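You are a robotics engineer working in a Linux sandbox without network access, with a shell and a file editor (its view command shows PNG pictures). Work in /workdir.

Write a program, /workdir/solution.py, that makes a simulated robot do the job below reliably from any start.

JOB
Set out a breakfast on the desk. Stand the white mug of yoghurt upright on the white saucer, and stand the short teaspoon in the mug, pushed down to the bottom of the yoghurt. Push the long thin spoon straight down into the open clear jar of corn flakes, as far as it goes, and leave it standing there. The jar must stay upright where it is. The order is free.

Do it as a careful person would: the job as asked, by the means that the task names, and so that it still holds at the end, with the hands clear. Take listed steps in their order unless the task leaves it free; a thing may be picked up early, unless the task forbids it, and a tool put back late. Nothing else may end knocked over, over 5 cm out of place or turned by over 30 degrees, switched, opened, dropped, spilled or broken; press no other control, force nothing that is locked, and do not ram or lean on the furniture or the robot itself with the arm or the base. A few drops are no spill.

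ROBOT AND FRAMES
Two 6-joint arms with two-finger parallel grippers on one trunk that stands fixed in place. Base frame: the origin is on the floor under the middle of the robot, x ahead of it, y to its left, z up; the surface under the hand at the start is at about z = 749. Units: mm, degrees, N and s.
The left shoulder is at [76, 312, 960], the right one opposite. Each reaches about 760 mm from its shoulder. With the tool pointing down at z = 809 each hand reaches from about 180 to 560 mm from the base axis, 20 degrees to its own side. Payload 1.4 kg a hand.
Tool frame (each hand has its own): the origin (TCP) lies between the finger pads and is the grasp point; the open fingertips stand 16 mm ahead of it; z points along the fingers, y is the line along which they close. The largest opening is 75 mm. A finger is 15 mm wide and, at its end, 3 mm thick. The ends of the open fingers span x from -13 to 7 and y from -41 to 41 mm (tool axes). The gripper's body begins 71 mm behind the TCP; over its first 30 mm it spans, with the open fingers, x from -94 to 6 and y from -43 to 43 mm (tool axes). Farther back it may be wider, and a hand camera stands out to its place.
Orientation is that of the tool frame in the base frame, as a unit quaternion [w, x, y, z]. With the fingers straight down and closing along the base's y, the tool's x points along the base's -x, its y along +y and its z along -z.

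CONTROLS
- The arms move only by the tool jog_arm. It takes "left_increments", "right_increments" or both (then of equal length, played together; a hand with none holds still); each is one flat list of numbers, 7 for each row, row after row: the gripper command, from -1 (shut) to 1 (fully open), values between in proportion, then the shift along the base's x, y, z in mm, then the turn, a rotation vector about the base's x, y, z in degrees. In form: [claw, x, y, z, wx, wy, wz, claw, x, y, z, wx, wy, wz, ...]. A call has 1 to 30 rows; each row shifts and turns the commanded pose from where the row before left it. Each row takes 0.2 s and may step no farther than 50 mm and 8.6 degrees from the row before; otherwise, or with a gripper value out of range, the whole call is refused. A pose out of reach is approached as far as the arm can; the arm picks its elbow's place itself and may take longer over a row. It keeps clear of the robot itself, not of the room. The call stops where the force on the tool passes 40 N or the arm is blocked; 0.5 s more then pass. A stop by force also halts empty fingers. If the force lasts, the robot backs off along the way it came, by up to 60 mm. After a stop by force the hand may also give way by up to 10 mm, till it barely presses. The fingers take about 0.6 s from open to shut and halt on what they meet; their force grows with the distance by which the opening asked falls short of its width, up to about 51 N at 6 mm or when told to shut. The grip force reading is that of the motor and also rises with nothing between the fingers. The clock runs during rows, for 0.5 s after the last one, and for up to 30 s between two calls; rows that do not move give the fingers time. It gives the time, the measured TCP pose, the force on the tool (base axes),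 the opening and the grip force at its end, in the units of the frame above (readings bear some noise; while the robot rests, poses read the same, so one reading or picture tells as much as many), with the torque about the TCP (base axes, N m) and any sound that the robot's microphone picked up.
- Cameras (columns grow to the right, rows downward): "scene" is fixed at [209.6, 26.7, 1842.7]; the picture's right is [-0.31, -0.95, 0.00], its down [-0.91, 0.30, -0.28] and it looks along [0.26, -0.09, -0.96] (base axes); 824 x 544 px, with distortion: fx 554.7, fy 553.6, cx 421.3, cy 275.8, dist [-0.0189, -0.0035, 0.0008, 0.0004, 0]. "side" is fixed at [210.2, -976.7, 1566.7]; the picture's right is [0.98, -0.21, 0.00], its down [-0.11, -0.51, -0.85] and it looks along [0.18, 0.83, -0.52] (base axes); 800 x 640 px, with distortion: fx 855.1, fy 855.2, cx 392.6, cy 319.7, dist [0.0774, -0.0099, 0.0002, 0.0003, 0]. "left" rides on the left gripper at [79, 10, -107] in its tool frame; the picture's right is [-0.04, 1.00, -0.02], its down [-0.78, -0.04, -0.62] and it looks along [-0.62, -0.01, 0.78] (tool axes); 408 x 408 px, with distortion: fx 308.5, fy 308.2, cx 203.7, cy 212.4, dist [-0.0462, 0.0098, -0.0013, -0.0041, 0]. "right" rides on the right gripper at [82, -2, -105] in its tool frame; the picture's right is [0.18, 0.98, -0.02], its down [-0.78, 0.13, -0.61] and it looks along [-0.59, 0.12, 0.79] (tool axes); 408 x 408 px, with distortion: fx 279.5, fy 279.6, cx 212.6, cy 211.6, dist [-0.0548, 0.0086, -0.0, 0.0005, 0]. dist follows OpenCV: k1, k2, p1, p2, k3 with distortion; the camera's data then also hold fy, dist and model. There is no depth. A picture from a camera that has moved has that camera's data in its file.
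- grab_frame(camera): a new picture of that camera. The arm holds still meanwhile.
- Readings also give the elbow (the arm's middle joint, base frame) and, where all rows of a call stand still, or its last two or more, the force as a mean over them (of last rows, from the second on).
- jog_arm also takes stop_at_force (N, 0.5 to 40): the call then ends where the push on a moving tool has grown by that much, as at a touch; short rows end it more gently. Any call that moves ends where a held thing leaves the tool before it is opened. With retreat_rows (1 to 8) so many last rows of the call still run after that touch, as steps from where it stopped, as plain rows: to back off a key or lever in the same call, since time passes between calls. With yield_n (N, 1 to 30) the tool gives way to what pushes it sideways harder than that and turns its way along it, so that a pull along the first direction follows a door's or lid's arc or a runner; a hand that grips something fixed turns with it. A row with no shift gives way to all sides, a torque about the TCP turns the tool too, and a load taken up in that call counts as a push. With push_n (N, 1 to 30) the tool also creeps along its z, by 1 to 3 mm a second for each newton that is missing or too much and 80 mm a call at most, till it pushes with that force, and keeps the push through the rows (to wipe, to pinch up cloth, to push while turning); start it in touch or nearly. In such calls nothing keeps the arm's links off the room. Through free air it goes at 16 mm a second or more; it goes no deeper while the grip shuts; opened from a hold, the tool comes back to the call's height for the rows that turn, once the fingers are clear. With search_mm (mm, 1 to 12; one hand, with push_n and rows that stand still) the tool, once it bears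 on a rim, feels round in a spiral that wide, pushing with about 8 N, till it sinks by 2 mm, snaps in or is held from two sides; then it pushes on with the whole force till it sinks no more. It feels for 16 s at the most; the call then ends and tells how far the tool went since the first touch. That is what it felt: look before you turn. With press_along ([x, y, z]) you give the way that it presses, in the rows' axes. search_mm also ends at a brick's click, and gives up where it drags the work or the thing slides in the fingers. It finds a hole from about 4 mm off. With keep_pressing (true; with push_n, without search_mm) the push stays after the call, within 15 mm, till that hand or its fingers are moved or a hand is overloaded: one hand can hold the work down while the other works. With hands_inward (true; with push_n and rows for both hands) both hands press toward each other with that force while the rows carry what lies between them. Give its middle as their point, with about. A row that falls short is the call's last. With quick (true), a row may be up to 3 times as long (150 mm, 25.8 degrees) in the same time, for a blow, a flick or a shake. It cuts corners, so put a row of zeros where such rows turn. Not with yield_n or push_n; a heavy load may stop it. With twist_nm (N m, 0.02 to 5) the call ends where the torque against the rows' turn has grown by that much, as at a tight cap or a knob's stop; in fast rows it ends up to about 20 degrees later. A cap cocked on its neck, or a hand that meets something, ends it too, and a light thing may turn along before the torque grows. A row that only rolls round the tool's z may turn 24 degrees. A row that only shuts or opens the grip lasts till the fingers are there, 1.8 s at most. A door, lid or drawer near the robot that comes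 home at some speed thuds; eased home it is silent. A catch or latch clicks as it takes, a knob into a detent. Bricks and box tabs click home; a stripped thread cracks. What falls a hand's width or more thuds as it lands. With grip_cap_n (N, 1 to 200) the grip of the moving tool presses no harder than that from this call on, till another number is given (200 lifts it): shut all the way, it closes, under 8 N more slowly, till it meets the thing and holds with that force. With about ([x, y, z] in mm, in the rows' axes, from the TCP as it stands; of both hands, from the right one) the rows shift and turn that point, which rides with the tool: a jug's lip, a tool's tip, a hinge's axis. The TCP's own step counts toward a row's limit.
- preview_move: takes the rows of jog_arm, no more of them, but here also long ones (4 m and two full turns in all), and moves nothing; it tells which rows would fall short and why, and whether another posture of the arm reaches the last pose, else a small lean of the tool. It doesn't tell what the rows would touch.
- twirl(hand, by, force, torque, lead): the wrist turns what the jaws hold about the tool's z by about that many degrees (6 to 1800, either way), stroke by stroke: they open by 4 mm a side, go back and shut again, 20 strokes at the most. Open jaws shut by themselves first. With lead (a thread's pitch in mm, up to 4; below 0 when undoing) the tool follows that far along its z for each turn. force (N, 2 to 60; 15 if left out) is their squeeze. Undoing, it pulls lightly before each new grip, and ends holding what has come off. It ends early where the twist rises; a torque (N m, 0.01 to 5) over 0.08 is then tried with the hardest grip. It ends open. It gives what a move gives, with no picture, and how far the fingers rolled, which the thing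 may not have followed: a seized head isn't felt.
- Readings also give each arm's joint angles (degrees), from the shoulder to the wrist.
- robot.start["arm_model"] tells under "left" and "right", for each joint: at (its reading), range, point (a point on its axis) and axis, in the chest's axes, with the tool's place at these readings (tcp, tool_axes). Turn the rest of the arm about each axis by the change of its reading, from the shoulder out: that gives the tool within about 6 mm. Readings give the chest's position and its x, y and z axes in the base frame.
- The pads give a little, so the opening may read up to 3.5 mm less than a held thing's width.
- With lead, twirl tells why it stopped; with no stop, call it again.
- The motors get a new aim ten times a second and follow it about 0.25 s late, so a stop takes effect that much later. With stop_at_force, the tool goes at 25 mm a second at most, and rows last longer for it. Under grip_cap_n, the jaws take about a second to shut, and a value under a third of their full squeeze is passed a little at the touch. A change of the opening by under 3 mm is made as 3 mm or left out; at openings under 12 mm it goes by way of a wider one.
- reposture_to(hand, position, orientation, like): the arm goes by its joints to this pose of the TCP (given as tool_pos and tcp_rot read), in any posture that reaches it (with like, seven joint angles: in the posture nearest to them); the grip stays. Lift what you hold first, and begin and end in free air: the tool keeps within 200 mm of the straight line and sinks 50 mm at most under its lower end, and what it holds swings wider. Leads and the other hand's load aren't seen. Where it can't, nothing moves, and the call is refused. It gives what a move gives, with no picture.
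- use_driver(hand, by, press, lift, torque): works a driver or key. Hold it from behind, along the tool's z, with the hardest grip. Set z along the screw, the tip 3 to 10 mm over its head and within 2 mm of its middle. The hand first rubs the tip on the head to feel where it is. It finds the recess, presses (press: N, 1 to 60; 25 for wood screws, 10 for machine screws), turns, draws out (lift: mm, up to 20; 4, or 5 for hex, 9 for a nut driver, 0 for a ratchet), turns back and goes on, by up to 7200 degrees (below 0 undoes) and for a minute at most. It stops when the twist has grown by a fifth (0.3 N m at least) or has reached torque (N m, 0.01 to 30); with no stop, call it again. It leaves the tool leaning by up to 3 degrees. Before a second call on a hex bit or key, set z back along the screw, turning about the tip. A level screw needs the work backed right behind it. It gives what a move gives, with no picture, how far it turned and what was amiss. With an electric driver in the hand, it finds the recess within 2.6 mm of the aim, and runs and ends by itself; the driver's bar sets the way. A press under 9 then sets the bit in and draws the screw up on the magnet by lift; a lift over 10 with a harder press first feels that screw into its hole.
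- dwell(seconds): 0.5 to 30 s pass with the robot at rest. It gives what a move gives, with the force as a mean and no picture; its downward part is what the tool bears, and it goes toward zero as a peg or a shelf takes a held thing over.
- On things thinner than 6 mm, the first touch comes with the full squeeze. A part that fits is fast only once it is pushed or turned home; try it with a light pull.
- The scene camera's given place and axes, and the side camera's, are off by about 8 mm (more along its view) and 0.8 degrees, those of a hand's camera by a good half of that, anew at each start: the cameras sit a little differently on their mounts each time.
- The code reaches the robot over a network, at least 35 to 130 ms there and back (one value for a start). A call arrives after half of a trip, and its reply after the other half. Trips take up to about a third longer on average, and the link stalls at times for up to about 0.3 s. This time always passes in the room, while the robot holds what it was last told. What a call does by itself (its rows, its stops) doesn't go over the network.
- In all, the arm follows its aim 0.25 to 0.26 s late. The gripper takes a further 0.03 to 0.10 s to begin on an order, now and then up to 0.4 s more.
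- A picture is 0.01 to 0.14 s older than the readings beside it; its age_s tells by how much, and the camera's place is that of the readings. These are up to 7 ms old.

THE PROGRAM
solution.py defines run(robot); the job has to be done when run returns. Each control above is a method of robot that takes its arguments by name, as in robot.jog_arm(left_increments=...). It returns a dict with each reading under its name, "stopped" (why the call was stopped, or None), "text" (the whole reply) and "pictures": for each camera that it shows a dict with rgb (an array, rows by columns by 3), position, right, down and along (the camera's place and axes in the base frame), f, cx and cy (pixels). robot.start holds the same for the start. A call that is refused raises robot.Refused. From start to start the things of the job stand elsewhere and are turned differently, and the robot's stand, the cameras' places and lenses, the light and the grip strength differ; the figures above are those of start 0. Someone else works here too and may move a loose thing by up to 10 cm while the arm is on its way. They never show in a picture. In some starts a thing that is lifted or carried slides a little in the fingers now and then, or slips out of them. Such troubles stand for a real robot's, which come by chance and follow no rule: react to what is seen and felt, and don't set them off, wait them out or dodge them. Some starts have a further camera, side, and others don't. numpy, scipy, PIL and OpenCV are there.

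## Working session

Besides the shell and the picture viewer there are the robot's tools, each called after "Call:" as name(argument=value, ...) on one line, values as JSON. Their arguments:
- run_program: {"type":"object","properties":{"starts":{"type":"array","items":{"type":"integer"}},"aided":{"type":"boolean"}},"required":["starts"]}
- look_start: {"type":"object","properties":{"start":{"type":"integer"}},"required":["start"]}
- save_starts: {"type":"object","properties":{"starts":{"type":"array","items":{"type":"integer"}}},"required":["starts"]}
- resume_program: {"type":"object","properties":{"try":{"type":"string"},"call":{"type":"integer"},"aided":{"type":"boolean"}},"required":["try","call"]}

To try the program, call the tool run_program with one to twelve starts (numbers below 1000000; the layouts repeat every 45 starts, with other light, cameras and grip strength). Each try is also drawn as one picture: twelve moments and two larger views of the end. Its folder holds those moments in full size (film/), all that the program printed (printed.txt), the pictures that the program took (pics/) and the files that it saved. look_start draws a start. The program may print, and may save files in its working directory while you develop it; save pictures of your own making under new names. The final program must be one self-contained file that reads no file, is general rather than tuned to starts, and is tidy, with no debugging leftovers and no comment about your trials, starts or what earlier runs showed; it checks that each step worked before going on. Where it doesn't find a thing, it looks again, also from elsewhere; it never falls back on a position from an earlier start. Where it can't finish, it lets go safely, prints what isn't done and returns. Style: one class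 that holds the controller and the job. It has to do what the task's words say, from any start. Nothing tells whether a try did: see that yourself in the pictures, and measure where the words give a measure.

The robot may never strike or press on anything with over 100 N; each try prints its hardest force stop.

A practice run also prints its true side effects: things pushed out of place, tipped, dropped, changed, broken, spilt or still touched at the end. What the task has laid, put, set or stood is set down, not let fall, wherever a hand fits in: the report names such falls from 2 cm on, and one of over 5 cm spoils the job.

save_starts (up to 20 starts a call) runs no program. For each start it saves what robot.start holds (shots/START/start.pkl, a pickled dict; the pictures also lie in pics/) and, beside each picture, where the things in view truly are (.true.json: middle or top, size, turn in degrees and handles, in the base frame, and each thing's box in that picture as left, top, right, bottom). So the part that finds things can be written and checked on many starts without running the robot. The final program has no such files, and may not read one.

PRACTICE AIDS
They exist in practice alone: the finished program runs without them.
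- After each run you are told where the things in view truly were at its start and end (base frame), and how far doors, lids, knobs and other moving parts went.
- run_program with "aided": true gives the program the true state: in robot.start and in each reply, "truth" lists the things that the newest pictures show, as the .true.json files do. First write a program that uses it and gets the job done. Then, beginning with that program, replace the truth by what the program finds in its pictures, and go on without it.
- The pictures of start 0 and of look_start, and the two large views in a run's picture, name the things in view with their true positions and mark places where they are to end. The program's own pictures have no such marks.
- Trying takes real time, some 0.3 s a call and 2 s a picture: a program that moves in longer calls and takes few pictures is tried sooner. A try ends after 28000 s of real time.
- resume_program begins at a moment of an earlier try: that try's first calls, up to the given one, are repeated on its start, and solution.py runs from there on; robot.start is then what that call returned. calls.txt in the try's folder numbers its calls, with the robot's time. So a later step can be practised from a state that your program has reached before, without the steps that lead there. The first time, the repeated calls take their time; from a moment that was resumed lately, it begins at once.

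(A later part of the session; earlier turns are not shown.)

```bash
cd /workdir && cat src/20_vis.py src/25_scene.py
```

```text
def make_view(picture):
    """A picture's channels with its lens and the camera pose that was reported for it."""
    axes = np.c_[picture["right"], picture["down"], picture["along"]]
    camera = pose(np.degrees(Rotation.from_matrix(axes).as_rotvec()), picture["position"])
    smooth = cv2.GaussianBlur(np.asarray(picture["rgb"], np.float32), (0, 0), 0.6)
    return SimpleNamespace(
        channels=np.log(smooth + 10) @ CHANNELS.T, reported=camera, camera=camera,
        focal=np.array([picture["f"], picture.get("fy", picture["f"])]),
        centre=np.array([picture["cx"], picture["cy"]]), dist=picture.get("dist", np.zeros(5)),
        hidden=np.zeros(smooth.shape[:2], np.uint8))


def project(view, points, camera=None):
    """The pixels of points; what lies far outside the field of view lands off the picture."""
    camera = view.camera if camera is None else camera
    local = (points - camera[:3, 3]) @ camera[:3, :3]
    depth = np.maximum(local[..., 2], 1.0)
    x, y = local[..., 0] / depth, local[..., 1] / depth
    shrink = np.minimum(1, 1.6 / np.maximum(np.hypot(x, y), 1e-6))
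    x, y = x * shrink, y * shrink
    k1, k2, p1, p2, k3 = view.dist
    r2 = x * x + y * y
    gain = 1 + r2 * (k1 + r2 * (k2 + r2 * k3))
    bent = (x * gain + 2 * p1 * x * y + p2 * (r2 + 2 * x * x),
            y * gain + 2 * p2 * x * y + p1 * (r2 + 2 * y * y))
    return np.stack(bent, -1) * view.focal + view.centre


def sample(image, pixels):
    """An image's values at a table of pixels; NaN outside of it."""
    return cv2.remap(image, pixels.astype(np.float32), None, cv2.INTER_LINEAR,
                     borderValue=(np.nan,) * 4)


def visible_channels(view):
    return np.where(view.hidden[..., None] > 0, np.float32(np.nan), view.channels)


def cover(view, mask, points, margin=0, camera=None):
    """Paint the outline of a convex body into a mask."""
    hull = cv2.convexHull(np.int32(np.round(project(view, points, camera))))
    cv2.fillConvexPoly(mask, hull, 1)
    if margin:
        cv2.polylines(mask, [hull], True, 1, 2 * margin + 1)


def cover_balls(view, mask, balls, margin):
    sizes = view.focal[0] * (balls[:, 3] + margin) / length(balls[:, :3] - view.camera[:3, 3])
    for pixel, size in zip(project(view, balls[:, :3]), sizes):
        cv2.circle(mask, (int(pixel[0]), int(pixel[1])), int(size) + 1, 1, -1)


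def pairs(inner, outer, channel, step):
    """Rows of a template: the channel is higher by about step at inner than at outer."""
    return np.c_[inner, outer, np.full(len(inner), channel), np.full(len(inner), step)]


def edge(points, outward, gap, channel, step):
    outward = gap * np.asarray(outward) / length(outward)[..., None]
    return pairs(points - outward, points + outward, channel, step)


def round_edge(radius, height, gap, channel, step, slope=0, arc=(-180, 170, 36)):
    return edge(ring(radius, height, *arc), ring(1, slope, *arc), gap, channel, step)


def side_edges(radius, low, high, gap, step, distance):
    """The two upright edges of a cylinder that is seen from that far along -x."""
    back = min(radius / distance, 0.9)
    ways = [np.array([-back, side * np.sqrt(1 - back ** 2), 0]) for side in (-1, 1)]
    return np.vstack([edge(radius * way + chain(low * UP, high * UP, 7), way, gap, PALE, step)
                      for way in ways])


def spoon_outline(name):
    """Points and outward normals round a spoon that lies with its bowl toward +x."""
    half = SPOON_LENGTH[name] / 2
    bowl = ring(1, 0, -140, 140, 15)
    points = [bowl * [19, 11.5, 0] + [half - 19, 0, 4.5], chain((-half, -3, 2), (-half, 3, 2), 4)]
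    normals = [bowl * [11.5, 19, 0], np.tile([-1, 0, 0], (4, 1))]
    for side in (-1, 1):
        points.append(chain((4 - half, 6 * side, 2), (half - 46, 2.8 * side, 2), 12))
        normals.append(np.tile([0, side, 0], (12, 1)))
    return np.vstack(points), np.vstack(normals)


def template(name, gap, distance=np.inf):
    """How a thing stands out from the desk. Round things are described as seen from -x."""
    far, near = (-90, 90, 19), (115, 245, 9)
    if name in SPOON_LENGTH:
        parts = [edge(*spoon_outline(name), gap, WHITE, 0.25)]
    elif name == "saucer":
        parts = [round_edge(68, 20, gap, WHITE, 0.3), round_edge(68, 20, gap, LIGHT, 0.3)]
    elif name == "lid":
        parts = [round_edge(44, 12, gap + 1, YELLOW, 0.6),
                 pairs(ring(20, 16), ring(56, 8), LIGHT, 0.5)]
    elif name == "timer":
        parts = [pairs(ring(r, 60), ring(48, 35), PALE, -1.0) for r in (8, 23)]
    elif name == "mug":
        parts = [round_edge(MUG_RADIUS - 0.5, MUG_HEIGHT - 1, gap, WHITE, 0.25, 0.5, far),
                 round_edge(MUG_RADIUS - 2, 3, gap, PALE, 0.25, -0.5, near),
                 side_edges(MUG_RADIUS, 20, 88, gap, 0.2, distance),
                 pairs(ring(26, MUG_HEIGHT, 90, 270, 10), ring(60, 0, 90, 270, 10), WHITE, 0.7),
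                 pairs(ring(36, MUG_HEIGHT, 90, 270, 10), ring(60, 0, 90, 270, 10), LIGHT, 0.6)]
    elif name == "handle":
        line = chain((46, 0, 76), (64, 0, 76), 5)
        parts = [pairs(line, line + [0, side * 15, 0], WHITE, 0.4) for side in (-1, 1)]
    elif name == "jar":
        parts = [round_edge(42.5, JAR_HEIGHT, gap, PALE, 0.12, 0.5, (-40, 40, 7)),
                 round_edge(JAR_RADIUS, 122, gap, PALE, 0.12, 0.2, far),
                 round_edge(JAR_RADIUS - 1, 5, gap, PALE, 0.12, -0.5, near),
                 side_edges(JAR_RADIUS, 15, 115, gap, 0.12, distance)]
    elif name == "flakes":
        parts = [pairs(ring(14, 105, count=12), ring(46, 105, count=12), YELLOW, 0.4)]
    elif name == "fan":
        parts = [round_edge(104, 5, gap, PALE, 0.2), round_edge(104, 5, gap, LIGHT, -0.3)]
    elif name == "desk ends":
        parts = [edge(lattice(np.linspace(-230, 230, 20), [side * DESK_HALF[1]], [0]),
                      (0, side, 0), gap, PALE, -0.2) for side in (-1, 1)]
    else:
        parts = [edge(lattice([side * DESK_HALF[0]], np.linspace(-430, 430, 30), [0]),
                      (side, 0, 0), gap, PALE, -0.2) for side in (-1, 1)]
        parts.append(template("desk ends", gap))
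    return np.vstack(parts)


def votes(view, rows, frames, slack=1):
    """How well each row of a template agrees with the picture, from -1 to 1, at each pose."""
    image, out = visible_channels(view), []
    column, channel = np.arange(len(rows)), rows[:, 6].astype(int)
    for first in range(0, len(frames), 4000):
        some = frames[first:first + 4000]
        inner, outer = (sample(image, project(view, carry(some, rows[:, k:k + 3]))) for k in (0, 3))
        out.append(np.tanh((inner - outer)[:, column, channel] / (slack * rows[:, 7])))
    return np.vstack(out)


def agreement(view, rows, frames, slack=1):
    return np.nan_to_num(votes(view, rows, frames, slack), nan=0.1 / slack).mean(1)


def climb(score, start, spread, rounds=7):
    """The best parameters near start, by a shrinking random search."""
    random = np.random.default_rng(0)
    best, spread = np.array(start, float), np.array(spread, float)
    for _ in range(rounds):
        tries = np.vstack([best, best + spread * random.normal(size=(120, len(best)))])
        best = tries[score(tries).argmax()]
        spread = spread * 0.6
    return best


def facing(view, name, places):
    """Template poses for places: a round thing turns its -x side to the camera."""
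    places = np.array(places, float)
    if name in ("mug", "jar"):
        places[:, 3] = bearing(places[:, :3] - view.camera[:3, 3])
    return standing(places)


def match(view, name, places, gap, slack=1):
    distance = length(np.median(places[:, :2], 0) - view.camera[:2, 3])
    frames = facing(view, name, places)
    score = agreement(view, template(name, gap, max(distance, 100)), frames, slack)
    if name == "jar" and slack == 1:
        score += 0.5 * agreement(view, template("flakes", gap), frames)
    return score


def refine(view, name, place, spread=4.0):
    """Fit a thing near a place: its new place, how well it fits and how much of it is in view."""
    offset = place[:3] - view.camera[:3, 3]
    fine = max(1.2 * length(offset) / view.focal[0], 1.2)
    turn = {"desk": 0.15, "long spoon": 0.5, "teaspoon": 0.7}.get(name, 0)
    for gap, reach, slack in ((max(fine, spread), spread, 1), (fine, 0.4 * spread, 3)):
        place = climb(lambda tries: match(view, name, tries, gap, slack), place,
                      [reach, reach, 0, reach * turn], 5)
    rows = template(name, 1.5 * fine, max(length(offset[:2]), 100))
    vote = votes(view, rows, facing(view, name, place[None]))[0]
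    seen = np.isfinite(vote)
    score = match(view, name, place[None], fine, 3 if name in SPOON_LENGTH else 1)[0]
    return SimpleNamespace(place=place, fit=vote[seen].mean() if seen.any() else 0.0,
                           seen=seen.mean(), score=score)


def search(view, name, places, gap):
    """The best fit of a thing among coarsely spaced places."""
    scores, found = match(view, name, places, gap), []
    for _ in range(5):
        best = places[scores.argmax()]
        found.append(refine(view, name, best, gap))
        if name in SPOON_LENGTH:
            found.append(refine(view, name, found[-1].place + [0, 0, 0, 180], gap))
        near = length(places[:, :2] - best[:2]) < 3 * gap
        scores[near & (abs(wrapped(places[:, 3] - best[3])) < 30)] = -9
    return max(found, key=lambda one: one.score)


def bulk(name, place):
    """Points round each convex part of a thing."""
    frame = standing(place)
    if name in SPOON_LENGTH:
        half = SPOON_LENGTH[name] / 2
        parts = [lattice([-half, half], [-10, 10], [3])]
    elif name == "fan":
        head = [np.vstack([ring(r, x)[:, [2, 0, 1]] for r, x in rings]) + FAN_HUB * UP
                for rings in (((134, 37), (100, 77), (100, -3)), ((54, -10), (50, -115)))]
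        parts = head + [ring(104, 5), np.vstack([ring(25, 0), ring(25, FAN_HUB)]) - [35, 0, 0]]
    else:
        radius, height = ROUND_THINGS[name]
        parts = [np.vstack([ring(radius, 0), ring(radius, height)])]
        if name == "mug":
            parts.append(lattice([39, 72], [-7, 7], [20, 80]))
    return [carry(frame, part) for part in parts]


def find_desk(views, height):
    """The desk's place, x pointing to the wall. The first view finds it, all help with its ends."""
    places = lattice(np.arange(350, 750, 12), np.arange(-560, 560, 12), [height],
                     np.arange(-62, 63, 2))
    places = places[abs(places[:, 3] - bearing(places)) < 24]
    spots = lattice(np.arange(0, 950, 22), np.arange(-900, 900, 22), [height])
    pale = values_at(views[0], views[0].channels[..., PALE], spots)
    wood = spots[pale < np.nanpercentile(pale, [3, 70]) @ [0.6, 0.4]]
    inside = (abs(carry(inverse(standing(places)), wood[::2])[..., :2]) < DESK_HALF).all(2).mean(1)
    place = search(views[0], "desk", places[inside > 0.93 * inside.max()], 9).place
    line = carry(standing(place), lattice([0], np.arange(-150, 151, 3), [0]))
    places = np.c_[line, np.full(len(line), place[3])]
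    score = sum(agreement(view, template("desk ends", gap), standing(places))
                for view in views for gap in (8, 20))
    return places[score > score.max() - 0.01].mean(0)


def desk_spots(desk, step, border):
    half = DESK_HALF - border
    local = lattice(np.arange(-half[0], half[0], step), np.arange(-half[1], half[1], step), [0])
    return carry(standing(desk), local)


def values_at(view, image, points):
    pixels = project(view, points)
    return np.concatenate([sample(image, pixels[None, k:k + 30000])[0]
                           for k in range(0, len(pixels), 30000)])


def find_round(view, name, desk, others):
    """Search the desk for a round thing, away from the other things."""
    spots = desk_spots(desk, 6, 25)
    for other, place in others.items():
        if other in ROUND_THINGS:
            apart = ROUND_THINGS[other][0] + ROUND_THINGS[name][0] - 15
            spots = spots[length(spots[:, :2] - place[:2]) > apart]
    found = search(view, name, np.c_[spots, np.zeros(len(spots))], 5)
    if name == "mug":
        found.place[3] = handle_bearing(view, found.place)
    return found


def handle_bearing(view, place):
    yaws = np.arange(-180, 180, 2.0)
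    frames = hinge(2, yaws, place[:3])
    score = agreement(view, template("handle", 0), frames)
    return yaws[sum(np.roll(score, k) for k in range(-3, 4)).argmax()]


def find_spoon(view, name, desk):
    """Search the desk for a lying spoon, starting from its thin bright streaks."""
    size = int(32 * view.focal[0] / length(desk[:3] - view.camera[:3, 3])) | 1
    disc = cv2.getStructuringElement(cv2.MORPH_ELLIPSE, (size, size))
    streaks = cv2.morphologyEx(view.channels[..., WHITE], cv2.MORPH_TOPHAT, disc)
    spots = desk_spots(desk, 3, 0)
    strength = np.nan_to_num(values_at(view, streaks * (view.hidden == 0), spots))
    spots = spots[np.argsort(-strength)[:900]]
    yaws = np.arange(-180, 180, 4.0)
    places = np.c_[np.repeat(spots, len(yaws), 0), np.tile(yaws, len(spots))]
    return search(view, name, places, 4)


def fan_marks(view, desk):
    """A function that tells for fan places where the picture shows its cage, motor and foot."""
    image = visible_channels(view)
    wood = np.nanmedian(values_at(view, image, desk_spots(desk, 15, 0)), 0)
    light = view.channels[..., LIGHT]
    busy = cv2.blur(np.minimum(abs(light - cv2.medianBlur(light, 5)), 0.2), (9, 9))
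    grey = (image[..., PALE] - wood[PALE] - 0.2) / 0.1
    wires = np.tanh(np.minimum((busy - 0.04) / 0.02, grey))
    dark = np.tanh(np.minimum((wood[LIGHT] + 0.1 - light) / 0.2, grey))
    cage = np.vstack([ring(r, x, -20, 200, 12)[:, [2, 0, 1]] for r, x in ((125, 37), (100, 62))])
    motor = lattice([-100, -75, -50], [-35, 0, 35], [0, 25])
    parts = ((wires, cage + FAN_HUB * UP), (np.fmax(dark, 0.5 * wires), motor + FAN_HUB * UP),
             (np.fmax(dark, wires), ring(92, 8, count=18)))

    def marks(places):
        return np.hstack([sample(mark, project(view, carry(standing(places), points)))
                          for mark, points in parts])

    return marks


def find_fan(view, desk):
    """The fan's place, and every way that it may be facing for all that the picture shows."""
    marks, spots = fan_marks(view, desk), desk_spots(desk, 10, 60)
    score = np.max([np.nan_to_num(marks(np.c_[spots, np.full(len(spots), yaw)])).mean(1)
                    for yaw in FAN_YAWS[::3]], 0)
    places = np.c_[spots, np.zeros(len(spots))]
    found = search(view, "fan", places[score >= score.max() - 0.15], 6)
    places = np.c_[np.tile(found.place[:3], (len(FAN_YAWS), 1)), FAN_YAWS]
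    likely, possible = (np.nan_to_num(marks(places), nan=unseen).mean(1) for unseen in (0, 0.5))
    found.place[3] = FAN_YAWS[likely.argmax()]
    found.yaws = FAN_YAWS[(likely > likely.max() - 0.1) & (possible > possible[likely.argmax()] - 0.1)]
    found.fit = likely.max() + found.score
    return found


def finger_template(opening, gap):
    """The outline of the dark fingers as the hand camera sees it, in the tool frame."""
    rows = []
    for side in (-1, 1):
        mirror, out = np.array([1, side, 1]), [0, side * opening / 2, 0]
        for points, normal in ((chain((-8, 0.1, 14), (-40, 1.7, -22), 8), (0, -1, 0)),
                               (chain((6, 1.6, 16), (6, 2.4, 16), 4), (1, 0, 0.6)),
                               (chain((6, 3.2, 14), (6, 5.7, 0), 5), (0, 1, 0)),
                               (chain((6, 7.3, -10), (6, 21.5, -44), 8), (0, 1, 0))):
            rows.append(edge(points * mirror + out, normal * mirror, gap, LIGHT, -0.4))
    return np.vstack(rows)


def find_fingers(view, mount, opening):
    """The shift of the fingers against where the camera's reported mount puts them."""
    view = SimpleNamespace(**{**vars(view), "camera": mount, "hidden": 0 * view.hidden})
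    shift, spread = np.zeros(3), 4.0
    for gap in (2.0, 1.0, 0.5):
        rows = finger_template(opening, gap)

        def score(tries):
            return agreement(view, rows, hinge(2, 0 * tries[:, 0], tries)) - 2e-4 * length(tries) ** 2

        shift, spread = climb(score, shift, [spread] * 3), spread / 2
    return shift, agreement(view, finger_template(opening, 1.0), pose(shift=shift)[None])[0]
```

```bash
cd /workdir && cat src/27_reg.py src/30_plan.py
```

```text
def desk_grid(desk, step):
    xs, ys = (np.arange(-half + 6, half - 5, step) for half in DESK_HALF)
    return carry(standing(desk), lattice(xs, ys, [0])).reshape(len(xs), len(ys), 3)


def bare_wood(view):
    """A picture's brightness where it shows bare desk top; NaN elsewhere."""
    pale, yellow = view.channels[..., PALE], view.channels[..., YELLOW]
    wood = (pale < -0.17) & (pale > -1.0) & (yellow < 1.0) & (view.hidden == 0)
    wood = cv2.erode(wood.astype(np.uint8), np.ones((5, 5)))
    return np.where(wood > 0, view.channels[..., LIGHT], np.float32(np.nan))


def desk_pattern(view, wood, grid, camera):
    """The mottling of the desk top at a grid's points, and where the picture shows it."""
    light = sample(wood, project(view, grid, camera))
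    rays = camera[:3, 3] - grid
    shown = np.float32(np.isfinite(light) & (rays[..., 2] > 0.33 * length(rays)))
    light = np.nan_to_num(light) * shown
    step = length(grid[0, 1] - grid[0, 0])
    fine, broad = (cv2.GaussianBlur(light, (0, 0), blur / step)
                   / (cv2.GaussianBlur(shown, (0, 0), blur / step) + 1e-4) for blur in (1.8, 8))
    return np.clip((fine - broad) * shown, -0.15, 0.15), shown


def rough_camera(view, scene, desk):
    """The camera pose near the expected one that best lays its pattern over the scene's."""
    step, reach = 4, 10
    grid, wood, found = desk_grid(desk, step), bare_wood(view), []
    known = np.pad(desk_pattern(scene, bare_wood(scene), grid, scene.camera)[0], reach)
    for turn in lattice([-3, 0, 3], [-3, 0, 3], np.linspace(-7.5, 7.5, 7)):
        camera = pose(turn, view.camera[:3, 3]) @ shifted(view.camera, -view.camera[:3, 3])
        pattern = desk_pattern(view, wood, grid, camera)[0]
        likeness = cv2.matchTemplate(known, pattern, cv2.TM_CCORR) / (length(pattern.ravel()) + 1e-6)
        shift = step * (np.array(np.unravel_index(likeness.argmax(), likeness.shape)) - reach)
        found.append((likeness.max(), shifted(camera, standing(desk)[:3, :2] @ shift)))
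    return max(found, key=lambda one: one[0])[1]


def patch_shifts(seen, known, reach):
    """Rows of (row, column, shift in rows, shift in columns) for the patches that match."""
    half, out = 13, []
    (pattern, shown), (reference, mapped) = seen, known
    reference = np.pad(reference, reach)
    for i, j in product(*(range(0, size - 2 * half, 10) for size in pattern.shape)):
        patch = np.s_[i:i + 2 * half + 1, j:j + 2 * half + 1]
        if (shown[patch] * mapped[patch]).mean() < 0.65:
            continue
        around = reference[i:i + 2 * (half + reach) + 1, j:j + 2 * (half + reach) + 1]
        likeness = cv2.matchTemplate(around, pattern[patch], cv2.TM_CCOEFF_NORMED)
        y, x = np.unravel_index(likeness.argmax(), likeness.shape)
        if likeness[y, x] > 0.6 and 0 < min(x, y) and max(x, y) < 2 * reach:
            fine = [(a - c) / (2 * a - 4 * b + 2 * c - 1e-9)
                    for a, b, c in (likeness[y - 1:y + 2, x], likeness[y, x - 1:x + 2])]
            out.append([i + half, j + half, y - reach + fine[0], x - reach + fine[1]])
    return np.reshape(out, (-1, 4))


def fit_camera(view, camera, points, pixels):
    """The camera pose that brings points onto their pixels, and which of them agree with it."""
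    def misfit(change):
        return (project(view, points, camera @ pose(change[:3], change[3:])) - pixels).ravel()

    fit = least_squares(misfit, np.zeros(6), loss="cauchy")
    return camera @ pose(fit.x[:3], fit.x[3:]), length(fit.fun.reshape(-1, 2)) < 1.5


def shared_spots(view, scene, desk):
    """Pixels of the same spots of the desk top in a hand picture and in the scene picture."""
    step, camera = 2, rough_camera(view, scene, desk)
    grid, wood = desk_grid(desk, step), bare_wood(view)
    known = desk_pattern(scene, bare_wood(scene), grid, scene.camera)
    for reach in (7, 4, 3):
        found = patch_shifts(desk_pattern(view, wood, grid, camera), known, reach)
        if len(found) < 14:
            return None
        points = grid[tuple(found[:, :2].astype(int).T)]
        pixels = project(view, points, camera)
        points = points + step * found[:, 2:] @ standing(desk)[:3, :2].T
        camera, agree = fit_camera(view, camera, points, pixels)
    return (pixels[agree], project(scene, points[agree])) if agree.mean() > 0.7 else None


def on_level(view, pixels, height, camera):
    """The points at a given height that a camera sees at these pixels."""
    lens = np.vstack([np.c_[np.diag(view.focal), view.centre], UP])
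    flat = cv2.undistortPoints(pixels[:, None], lens, np.array(view.dist, float))[:, 0]
    rays = np.c_[flat, np.ones(len(flat))] @ camera[:3, :3].T
    return camera[:3, 3] + rays * (height - camera[2, 3]) / rays[:, 2:]


def adjust(scene, mounts, sightings):
    """The scene camera's pose, the desk's height and the arms that best explain the sightings."""
    doubt = np.r_[SCENE_DOUBT, ARM_DOUBT, ARM_DOUBT]

    def world(guess):
        errors = guess * doubt
        arms = dict(zip(SIDE, map(arm_model, SIDE, errors[7:].reshape(2, -1))))
        return scene.reported @ pose(errors[:3], errors[3:6]), DESK_HEIGHT + errors[6], arms

    def misfit(guess):
        camera, height, arms = world(guess)
        parts = [guess]
        for hand, joints, view, pixels, scene_pixels in sightings:
            points = on_level(scene, scene_pixels, height, camera)
            off = project(view, points, tool_pose(arms[hand], joints) @ mounts[hand]) - pixels
            parts.append(off.ravel() * np.sqrt(8 / (len(off) + 30)))
        return np.concatenate(parts)

    return world(least_squares(misfit, 0 * doubt).x)


def box(frame, low, high):
    low, high = np.array(low, float), np.array(high, float)
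    return inverse(frame @ pose(shift=(low + high) / 2)), (high - low) / 2


def drum(frame, radius, height):
    return inverse(frame @ pose(shift=height / 2 * UP)), np.array([radius, height / 2])


def ball(centre, radius):
    return pose(shift=-centre), np.array([radius])


def distance(solids, points):
    """How far points are from the nearest of some boxes, drums and balls; negative inside."""
    flat = np.float32(points.reshape(-1, 3).T)
    nearest = np.full(flat.shape[1], 999, np.float32)
    for into, half in solids:
        local = np.float32(into[:3, :3]) @ flat + np.float32(into[:3, 3:])
        round_axes = 4 - len(half)
        extent = np.vstack([np.sqrt((local[:round_axes] ** 2).sum(0)), abs(local[round_axes:])])
        beyond = extent - np.float32(half)[:, None]
        gap = np.sqrt((np.maximum(beyond, 0) ** 2).sum(0)) + np.minimum(beyond.max(0), 0)
        nearest = np.minimum(nearest, gap)
    return nearest.reshape(points.shape[:-1])


def room_solids(desk):
    """The desk, the wall and its cupboard, the filing cabinet and the robot's stand."""
    frame, (deep, wide) = standing(desk), DESK_HALF
    return {"desk": [box(frame, (-deep, -wide, -500), (deep, wide, 0))],
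            "room": [box(frame, (deep + 5, -2000, -500), (2000, 2000, 2000)),
                     box(frame, (deep - 170, -2000, 530), (2000, 2000, 2000)),
                     box(frame, (-deep - 70, -2000, -500), (deep, -wide - 10, 270)),
                     box(np.eye(4), (-300, -430, 0), (165, 430, 860)),
                     drum(pose(shift=(-100, 0, 0)), 60, 2000)]}


def thing_solids(name, place):
    frame = standing(place)
    if name in SPOON_LENGTH:
        half = SPOON_LENGTH[name] / 2
        return {name: [box(frame, (-half, -8, -9), (half, 8, 3))]}
    solids = {name: [drum(frame, *ROUND_THINGS[name])]}
    if name == "fan":
        solids[name] += [drum(frame, 60, FAN_HUB), ball(place[:3] + FAN_HUB * UP, FAN_RADIUS)]
    if name == "mug":
        solids["handle"] = [box(frame, (MUG_RADIUS, -6, 15), (72, 6, 80))]
    return solids


def thing_balls(name):
    """Balls that fill a thing that is carried, in its own frame."""
    if name in SPOON_LENGTH:
        half = SPOON_LENGTH[name] / 2
        return chain((6 - half, 0, 2, 7), (half - 12, 0, 2, 16), 9)
    body = [np.c_[ring(23, z, -180, 135, 8), np.full(8, 18)] for z in (15, 47, 79)]
    return np.vstack(body + [chain((55, 0, 32, 17), (55, 0, 64, 17), 2)])


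def clearance(arm, joints, tips, solids, touching=()):
    """The room that an arm has in each posture; its tips may touch the solids named."""
    room = 5 * joint_room(joints) + 5
    possible = room > -60
    links, body, tips = arm_balls(arm, joints[possible], tips)
    outer, inner = np.concatenate([body[:, 9:], tips[:, ::3]], 1)[:, :, None], links[:, None, :15]
    gaps = [room[possible],
            (length(outer[..., :3] - inner[..., :3]) - outer[..., 3] - inner[..., 3]).min((1, 2)) + 18]
    bare = np.concatenate([links[:, 2:], body], 1)
    whole = np.concatenate([bare, tips], 1)
    for name, parts in solids.items():
        balls = bare if name in touching else whole
        gap = (distance(parts, balls[..., :3]) - balls[..., 3]).min(1)
        gaps.append(gap + 10 * (name in touching))
    room[possible] = np.min(gaps, 0)
    return room


def spoon_grasps(name):
    """Pinches of a lying spoon's handle; a skewed pinch turns the spoon into line as it shuts."""
    half = SPOON_LENGTH[name] / 2
    for lean, flip, along, tilt, skew in product(
            (-35, -24, -12, 0, 10, 20, 28, 35), (0, 180), np.arange(14, 2 * half - 50, 18),
            (-8, 0, 8), (-20, 0, 20)):
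        tool = hinge(1, -lean) @ hinge(0, 180) @ hinge(2, flip)
        corners = carry(tool, FINGER_CORNERS)
        tool = hinge(0, tilt) @ shifted(tool, -corners[(corners @ [0.01, 0, 1]).argmin()])
        yield (hinge(2, skew, (along - half, 0, 0)) @ tool, shifted(tool, (along - half, 0, 0)),
               0.15 * abs(lean - 10) + 0.9 * abs(tilt) + 0.25 * abs(skew))


def mug_grasps():
    """Pinches of the mug's wall at the rim, the inner finger along a chord."""
    for (lean, depth), side, turn in product(RIM_DEPTHS.items(), (-1, 1), range(0, 360, 10)):
        tool = hinge(1, 180 - lean)
        front, lowest = carry(tool, FINGER_CORNERS)
        slope = np.tan(np.radians(lean))
        ahead, behind = min(front[0] - lowest[0], depth / max(slope, 0.1)), depth * slope
        corner = [(behind - ahead) / 2, side * (MUG_RADIUS - 5), MUG_HEIGHT - depth]
        tool = hinge(2, turn) @ shifted(tool, corner - lowest)
        yield tool, tool, 0.2 * lean


def grasps(name):
    """Tool poses in a thing's frame before and after the fingers shut, and the cost of each."""
    return map(np.array, zip(*(mug_grasps() if name == "mug" else spoon_grasps(name))))


def polyline(corners, scale):
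    """Points along straight legs, about a tenth of the scale apart."""
    legs = [chain(a, b, int(10 * abs((b - a) / scale).max()) + 2)[1:]
            for a, b in zip(corners, corners[1:])]
    return np.vstack([corners[0], *legs])


def way_out(point, clearance, scale, margin):
    """Short steps from a tight spot toward more room."""
    random, steps = np.random.default_rng(0), [point]
    while len(steps) < 25 and clearance(steps[-1][None])[0] < margin:
        ways = random.normal(size=(80, len(point)))
        tries = np.vstack([steps[-1], steps[-1] + 0.07 * scale * ways / length(ways)[:, None]])
        steps.append(tries[clearance(tries).argmax()])
    return steps


def route(start, goal, clearance, scale, margin):
    """A path that keeps a margin except near its ends, or None: two random trees, grown to meet."""
    def reach(first, last):
        leg = polyline([first, last], scale)
        clear = np.cumprod(clearance(leg) >= margin).sum()
        return last if clear == len(leg) else leg[int(0.7 * clear)]

    out, back = (way_out(end, clearance, scale, margin + 2) for end in (start, goal))
    if clearance(np.array([out[-1], back[-1]])).min() < margin:
        return None
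    random, trees, target = np.random.default_rng(1), ([out[-1:]], [back[-1:]]), back[-1]
    for turn in range(500):
        for tree in trees[::(-1) ** turn]:
            path = tree[length((np.array([path[-1] for path in tree]) - target) / scale).argmin()]
            target = reach(path[-1], target)
            tree.append(path + [target])
        if trees[0][-1][-1] is trees[1][-1][-1]:
            break
        target = start + random.uniform() * (goal - start)
        target = target + scale * min(0.4 + turn / 40, 1.8) * random.normal(size=len(start))
    else:
        return None
    path = polyline(trees[0][-1] + trees[1][-1][::-1], scale)
    for _ in range(40 * bool(turn)):
        first, last = np.sort(random.integers(len(path), size=2))
        leg = polyline(path[[first, last]], scale)
        if clearance(leg).min() >= margin:
            path = np.vstack([path[:first], leg, path[last + 1:]])
    return np.vstack([out, path, back[::-1]])
```

```bash
cd /workdir && cat src/40_core.py dev/tail.py
```

```text
class Breakfast:
    """The controller and the job. A step that goes wrong raises RuntimeError and is begun anew."""

    def __init__(self, robot):
        self.robot, self.reply = robot, robot.start
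        self.aim = {hand: self.joints(hand) for hand in SIDE}
        self.opening = dict.fromkeys(SIDE, FULL_OPEN)
        self.arm = {hand: arm_model(hand, 0 * ARM_DOUBT) for hand in SIDE}
        self.mount = {hand: inverse(self.tool(hand)) @ make_view(self.reply["pictures"][hand]).camera
                      for hand in SIDE}
        self.scene = make_view(self.reply["pictures"]["scene"])
        self.height, self.desk, self.things = DESK_HEIGHT, None, {}
        self.sightings, self.calibrated, self.parked, self.done = [], set(), set(), set()
        self.held = None

    # Where the arms are.

    def joints(self, hand):
        joints = np.delete(np.array(self.reply[hand + "_joint angles"], float), 2)
        joints[4] -= 90
        joints[[0, 4, 5]] *= -SIDE[hand]
        return joints

    def tool(self, hand):
        return tool_pose(self.arm[hand], self.joints(hand))

    def width(self, hand):
        return self.reply[hand + "_width"]

    def tips(self, hand):
        """Balls that fill the fingers and what they hold, in the tool frame."""
        tips = finger_balls(max(self.opening[hand], self.width(hand)))
        if self.held and self.held.hand == hand:
            load = thing_balls(self.held.name)
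            tips = np.vstack([tips, np.c_[carry(inverse(self.held.hold), load[:, :3]), load[:, 3]]])
        return tips

    # Seeing.

    def view(self, camera, picture=None):
        """A picture, placed as well as is known, with the robot's own parts masked."""
        view = make_view(picture or self.robot.grab_frame(camera=camera)["pictures"][camera])
        view.camera = self.scene.camera if camera == "scene" else self.tool(camera) @ self.mount[camera]
        for hand in SIDE:
            links, body, tips = arm_balls(self.arm[hand], self.joints(hand), self.tips(hand))
            if camera == "scene":
                cover_balls(view, view.hidden, np.vstack([links, body, tips]),
                            4 if hand in self.calibrated else 14)
            elif camera == hand:
                cover_balls(view, view.hidden, np.vstack([body[:9], tips]), 4)
        return view

    def survey(self, views):
        """Map the desk and all that is on it."""
        self.scene = views[0]
        self.desk = find_desk(views, self.height)
        self.things = {"fan": find_fan(self.scene, self.desk).place}
        rest = deepcopy(self.scene)
        for name in list(ROUND_THINGS)[:-1]:
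            others = {k: v for k, v in self.things.items() if (name, k) != ("mug", "saucer")}
            found = find_round(self.scene, name, self.desk, others)
            if found.fit > 0.42:
                self.things[name] = found.place
        if "mug" in self.done:
            self.things["mug"] = refine(self.scene, "mug", self.things["mug"] + [0, 0, 12, 0]).place
        for name, place in self.things.items():
            for part in bulk(name, place):
                cover(rest, rest.hidden, part)
        for name in SPOON_LENGTH:
            if name not in self.done:
                found = find_spoon(rest, name, self.desk)
                if found.fit > 0.7:
                    self.things[name] = found.place
                    cover(rest, rest.hidden, bulk(name, found.place)[0])

    def calibrate(self, hand):
        """Show the desk to a hand's camera from several sides, and fit the arm to the pictures."""
        shots = []
        for posture in self.viewpoints(hand, 6):
            self.travel(hand, posture)
            self.jog(hand, self.aim[hand])
            shots.append((self.joints(hand), self.view(hand)))
        shift = max((find_fingers(view, self.mount[hand], self.width(hand)) for _, view in shots),
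                    key=lambda found: found[1])[0]
        self.mount[hand] = shifted(self.mount[hand], -shift)
        for joints, view in shots:
            spots = shared_spots(view, self.scene, self.desk)
            if spots:
                self.sightings.append((hand, joints, view, *spots))
        self.scene.camera, self.height, self.arm = adjust(self.scene, self.mount, self.sightings)
        self.calibrated.add(hand)

    def viewpoints(self, hand, count):
        """Roomy postures, unlike each other, from which the hand's camera looks at the desk."""
        random = np.random.default_rng(len(self.sightings))
        postures = random.uniform([-70, -10, 45, 10, -35, -75], [70, 60, 120, 80, 35, 75], (9000, 6))
        cameras = tool_pose(self.arm[hand], postures) @ self.mount[hand]
        rays, heights = cameras[:, :3, :3] @ [0, -0.35, 1], cameras[:, 2, 3] - self.height
        spots = cameras[:, :3, 3] - rays * (heights / rays[:, 2])[:, None]
        on_desk = distance(room_solids(self.desk)["desk"], spots - 100 * UP) < -70
        in_scene = values_at(self.scene, np.float32(self.scene.hidden), spots) == 0
        postures = postures[on_desk & in_scene & (rays[:, 2] < -0.68) & (abs(heights - 220) < 80)]
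        postures = postures[self.room(hand)(postures) > 55]
        chosen = [self.joints(hand)]
        while len(chosen) <= min(count, len(postures)):
            chosen.append(postures[length((postures[:, None] - chosen) / JOINT_SCALE).min(1).argmax()])
        return sorted(chosen[1:], key=lambda posture: posture[5])

    def confirm(self, name, camera):
        """Check that a thing is still where it was, and place it more exactly."""
        found = refine(self.view(camera), name, self.things[name])
        self.note("confirm", name, camera, found.place - self.things[name], round(found.fit, 2), round(found.seen, 2))
        if found.seen > 0.25 and found.fit < 0.45 and name != "mug":
            raise RuntimeError(f"the {name} is no longer where it was")

    # Planning.

    def solids(self, hand):
        """All that an arm has to keep clear of, by name."""
        solids = room_solids(self.desk)
        for name, place in self.things.items():
            solids.update(thing_solids(name, place))
        for name in self.done & set(SPOON_LENGTH):
            solids[name] = [drum(standing(self.things[GOALS[name]]), 40, SPOON_LENGTH[name] + 10)]
        other, = set(SIDE) - {hand}
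        links, _, outline = arm_balls(self.arm[other], self.joints(other), HAND_OUTLINE)
        solids["arm"] = [ball(row[:3], row[3]) for row in np.vstack([links, outline])]
        return solids

    def room(self, hand, touching=()):
        """The arm's clearance, as it is equipped now, as a function of its postures."""
        return partial(clearance, self.arm[hand], tips=self.tips(hand), solids=self.solids(hand),
                       touching=touching)

    def rate(self, hand, name, tools, rise, moved=True):
        """The room for coming straight down to each tool pose, to take a thing or to leave it."""
        solids = {key: parts for key, parts in self.solids(hand).items()
                  if not (moved and key.startswith(name))}
        flat = tools.reshape(-1, 4, 4)
        rooms, left = np.full(len(flat), -99.0), np.arange(len(flat))
        for height in (0, rise):
            joints = joints_for(self.arm[hand], shifted(flat[left], height * UP))
            left = left[joint_room(joints) > 0]
        rooms[left] = AMPLE_ROOM
        for height in np.linspace(0, rise, int(rise / 50) + 2):
            joints = joints_for(self.arm[hand], shifted(flat[left], height * UP))
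            room = clearance(self.arm[hand], joints, finger_balls(OPENINGS[name]), solids, ("desk", name))
            rooms[left] = np.minimum(rooms[left], room)
            left = left[room > 0]
        return rooms.reshape(tools.shape[:-2])

    def goals(self, name):
        """The poses in which a thing may end, and the height from which it comes down into them."""
        host = GOALS[name]
        frames = hinge(2, np.arange(0, 360, 10), self.things[host][:3] + FLOORS[host] * UP)
        if name == "mug":
            return frames, HOVER
        return (frames @ hinge(1, 90, SPOON_LENGTH[name] / 2 * UP),
                ROUND_THINGS[host][1] - FLOORS[host] + 25)

    def picks(self, hand, name):
        """The grasps with which a hand can take a thing from where it is, and their worth."""
        takes, holds, costs = grasps(name)
        frame = standing(self.things[name])
        room = self.rate(hand, name, frame @ takes, HOVER, moved=False)
        turned = self.elbow_room(name, frame @ takes @ inverse(holds))
        good = (room > LEAST_ROOM) & (turned > min(self.elbow_room(name, frame[None])[0], 0) - 6)
        return takes[good], holds[good], room[good], costs[good]

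    def elbow_room(self, name, frames):
        """How far a thing would be from the other things in each of these poses."""
        parts = [part for other, place in self.things.items() if other != name
                 for parts in thing_solids(other, place).values() for part in parts]
        balls = thing_balls(name)
        return (distance(parts, carry(frames, balls[:, :3])) - balls[:, 3]).min(-1)

    def finishing_room(self, hand, name, holds):
        frames, rise = self.goals(name)
        return self.rate(hand, name, frames[:, None] @ holds, rise).max(0)

    def direct_plans(self, name):
        for hand in SIDE:
            takes, holds, room, costs = self.picks(hand, name)
            if len(takes):
                room = np.minimum(room, self.finishing_room(hand, name, holds))
                k = (room - costs).argmax()
                yield SimpleNamespace(name=name, hand=hand, take=takes[k], hold=holds[k], stop=None,
                                      room=room[k], worth=room[k] - costs[k] + 3 * (hand in self.calibrated))

    # Moving.

    def jog(self, hand, aims, pace=1.0, rest=0):
        """Play a path of joint aims, easing in and out."""
        self.parked.discard(hand)
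        nominal = arm_model(hand, 0 * ARM_DOUBT)
        aims = polyline(np.vstack([self.aim[hand], aims]), JOINT_SCALE)
        aims = np.clip(aims, JOINT_MIN - JOINT_SPARE, JOINT_MAX + JOINT_SPARE)
        way = length(np.diff(tool_pose(nominal, aims)[:, :3, 3], axis=0)) / 28
        effort = np.r_[0, np.cumsum(np.maximum(way, length(np.diff(aims, axis=0)) / 5))]
        for count in range(int(effort[-1] / pace) + 2, 999):
            speed = np.minimum(np.minimum(np.arange(count), np.arange(count)[::-1]) + 1, 3)
            marks = effort[-1] * np.r_[0, np.cumsum(speed)] / speed.sum()
            tools = tool_pose(nominal, np.transpose([np.interp(marks, effort, a) for a in aims.T]))
            turns = [turn_between(a, b) for a, b in zip(tools, tools[1:])]
            rows = np.c_[np.diff(tools[:, :3, 3], axis=0), turns]
            if length(turns).max() < 8 and length(rows[:, :3]).max() < 40:
                break
        rows = np.vstack([rows, np.zeros((rest, 6))])
        rows = np.c_[np.full(len(rows), 2 * self.opening[hand] / FULL_OPEN - 1), rows]
        self.aim[hand] = aims[-1]
        for first in range(0, len(rows), 30):
            some = rows[first:first + 30].ravel().tolist()
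            self.reply = self.robot.jog_arm(**{hand + "_increments": some})
            if self.reply["stopped"]:
                self.aim[hand] = self.joints(hand)
                raise RuntimeError(self.reply["stopped"])

    def grip(self, hand, opening):
        self.opening[hand] = opening
        self.jog(hand, self.aim[hand], rest=3)

    def travel(self, hand, joints, pace=1.0):
        """Go to a posture by a way that is clear."""
        room = self.room(hand)
        for margin in (35, 22, 12):
            path = route(self.joints(hand), joints, room, JOINT_SCALE, margin)
            if path is not None:
                return self.jog(hand, path[1:], pace)
        raise RuntimeError(f"no clear way for the {hand} arm")

    def step(self, hand, tool, pace=0.4):
        """Add to the aim what the joints lack of a pose, which makes up for friction and load."""
        lack = joints_for(self.arm[hand], tool) - self.joints(hand)
        self.jog(hand, self.aim[hand] + lack, pace)
        self.note("   step", self.tool(hand)[:3, 3] - tool[:3, 3], turn_between(tool, self.tool(hand)),
                  "z %.1f" % (self.tool(hand)[2, 3] - self.height), self.reply[hand + "_contact_force"], self.width(hand))

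    def settle(self, hand, tool):
        for _ in range(4):
            now = self.tool(hand)
            if length(now[:3, 3] - tool[:3, 3]) < 2 and length(turn_between(now, tool)) < 0.8:
                break
            self.step(hand, tool)

    def slide(self, hand, tool, heights):
        """Move up or down the vertical line through a tool pose, by these heights above it."""
        for height in heights:
            self.step(hand, shifted(tool, height * UP))

    def press(self, hand, tool, lowest, firmness):
        """Go down until the tool has stalled over so many mm of aim; its height above the pose."""
        stalled, height = 0, self.tool(hand)[2, 3] - tool[2, 3]
        while stalled < firmness and height > lowest:
            self.slide(hand, tool, [height - 6])
            sunk = height - self.tool(hand)[2, 3] + tool[2, 3]
            stalled, height = max(stalled + 6 - 1.5 * sunk, 0), height - sunk
        return height

    # The job.

    def pick(self, plan):
        name, hand = plan.name, plan.hand
        tool = standing(self.things[name]) @ plan.take
        self.grip(hand, OPENINGS[name])
        self.travel(hand, joints_for(self.arm[hand], shifted(tool, HOVER * UP)))
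        self.settle(hand, shifted(tool, HOVER * UP))
        self.confirm(name, "scene")
        self.confirm(name, hand)
        self.slide(hand, tool, [24, 12])
        if name == "mug":
            self.settle(hand, tool)
        else:
            self.note("touch", self.press(hand, tool, -12, 8))
        self.view(hand)
        self.grip(hand, 0)
        self.note("shut", self.width(hand), self.reply[hand + "_gripper_force"])
        self.view(hand)
        self.held = plan
        del self.things[name]
        self.aim[hand] = self.joints(hand)
        self.slide(hand, tool, [15, 30, HOVER])
        self.view(hand), self.view("scene")

    def deliver(self, plan):
        name, hand = plan.name, plan.hand
        frames, rise = self.goals(name)
        tools = frames @ plan.hold
        room = self.rate(hand, name, tools, rise)
        tool = tools[(room - 0.1 * abs(joints_for(self.arm[hand], tools)[:, 4])).argmax()]
        if name == "mug":
            start, end = self.tool(hand), shifted(tool, 28 * UP)
            for part in np.linspace(0, 1, 7)[1:]:
                self.step(hand, pose(part * turn_between(start, end), start[:3, 3] + part * (end - start)[:3, 3]) @ shifted(start, -start[:3, 3]))
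            rise = 28
        else:
            self.travel(hand, joints_for(self.arm[hand], shifted(tool, rise * UP)), 0.8)
        self.settle(hand, shifted(tool, rise * UP))
        self.view(hand), self.robot.grab_frame(camera="side")
        self.confirm(GOALS[name], "scene")
        self.slide(hand, tool, np.arange(rise - 15, 5, -15))
        self.note("bottom", self.press(hand, tool, -15, 20))
        self.view(hand), self.view("scene"), self.robot.grab_frame(camera="side")
        self.jog(hand, self.joints(hand), 0.4)
        self.grip(hand, OPENINGS[name])
        self.held = None
        self.view(hand)
        self.slide(hand, tool, [15, 35, 65])
        self.view(hand)
        self.done.add(name)
        if name == "mug":
            self.things[name] = self.things["saucer"] + [0, 0, 12, 0]

    def park(self, hand):
        """Fold an arm where it hides the least of the desk from the scene camera."""
        postures = np.array([[swing, *fold, 0, 0] for swing in range(-60, 61, 15) for fold in FOLDS])
        costs = abs(postures[:, 0] - 20 * SIDE[hand]) / 15 - np.minimum(self.room(hand)(postures), 60)
        for k, posture in enumerate(postures):
            mask = np.zeros(self.scene.hidden.shape, np.float32)
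            cover_balls(self.scene, mask, np.vstack(arm_balls(self.arm[hand], posture, self.tips(hand))), 25)
            costs[k] += np.nansum(values_at(self.scene, mask, desk_spots(self.desk, 40, 0)))
        self.travel(hand, postures[costs.argmin()])
        self.parked.add(hand)

    def note(self, *words):
        pass

    def run(self):
        first = [self.view(camera, self.reply["pictures"][camera]) for camera in ("scene", *SIDE)]
        self.survey(first)
        while True:
            for hand in SIDE:
                if hand not in self.parked:
                    self.park(hand)
            self.survey([self.view("scene")] + first[1:])
            todo = [name for name in GOALS if name not in self.done]
            if not todo:
                break
            plan = max(self.direct_plans(todo[0]), key=lambda plan: plan.worth)
            self.note("plan", plan.name, plan.hand, plan.room, plan.worth, plan.take[:3, 2], plan.take[:3, 3])
            if plan.hand not in self.calibrated:
                self.calibrate(plan.hand)
            else:
                self.pick(plan)
                self.deliver(plan)


import pickle,time,traceback
def run(robot):
    np.set_printoptions(precision=1,suppress=True,linewidth=200);f=open('log.txt','w',buffering=1);LOG=[('start',robot.start,None)]
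    NM={'saucer':'saucer','lid':'corn flakes jar cap','mug':'diner mug','timer':'kitchen timer','jar':'corn flakes jar','fan':'desk fan','long spoon':'soda spoon','teaspoon':'teaspoon'}
    class Proxy:
        start=robot.start;Refused=robot.Refused;n=0;truth={}
        def jog_arm(s,**k): s.n+=1;return robot.jog_arm(**k)
        def grab_frame(s,camera):
            s.n+=1;r=robot.grab_frame(camera=camera)
            s.truth={t['name']:t for t in r.get('truth',[])}
            LOG.append((camera,r,deepcopy({k:v for k,v in vars(B).items() if k in('reply','arm','mount','height','desk','things','held','done','opening','calibrated')}|{'cam':B.scene.camera,'n':s.n})))
            if B.held and NM[B.held.name] in s.truth:
                t=s.truth[NM[B.held.name]];F=B.tool(B.held.hand)@inverse(B.held.hold)
                B.note('  truth',camera,t['centre'],t['yaw'],t['tilt'],t['foot_top_z'],'model',carry(F,[-16.5,0,47] if B.held.name=='mug' else [0,0,2.5])[0])
            return r
    class Dev(Breakfast):
        def note(s,*w): print(f'[{P.n} {s.reply["time"]:.0f}s]',*[round(float(x),2) if isinstance(x,(float,np.floating)) else x for x in w],file=f)
        def survey(s,*a):
            t0=time.time();super().survey(*a);o=[]
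            for n,p in s.things.items():
                t=P.truth.get(NM[n])
                if t is None: o.append(f'{n}@{p}');continue
                c=np.array(t['handles'][0][:2] if n=='fan' else t['centre'][:2])
                if n=='mug': c=c-16.5*ring(1,0,t['yaw'],t['yaw'],1)[0,:2]
                o.append(f'{n}{p[:2]-c}')
            s.note('survey %.1fs z %.1f'%(time.time()-t0,s.height),*o)
    P=Proxy();B=Dev(P)
    try: B.run()
    except Exception: B.note(traceback.format_exc());print('CRASH')
    pickle.dump(LOG,open('log.pkl','wb'))
```

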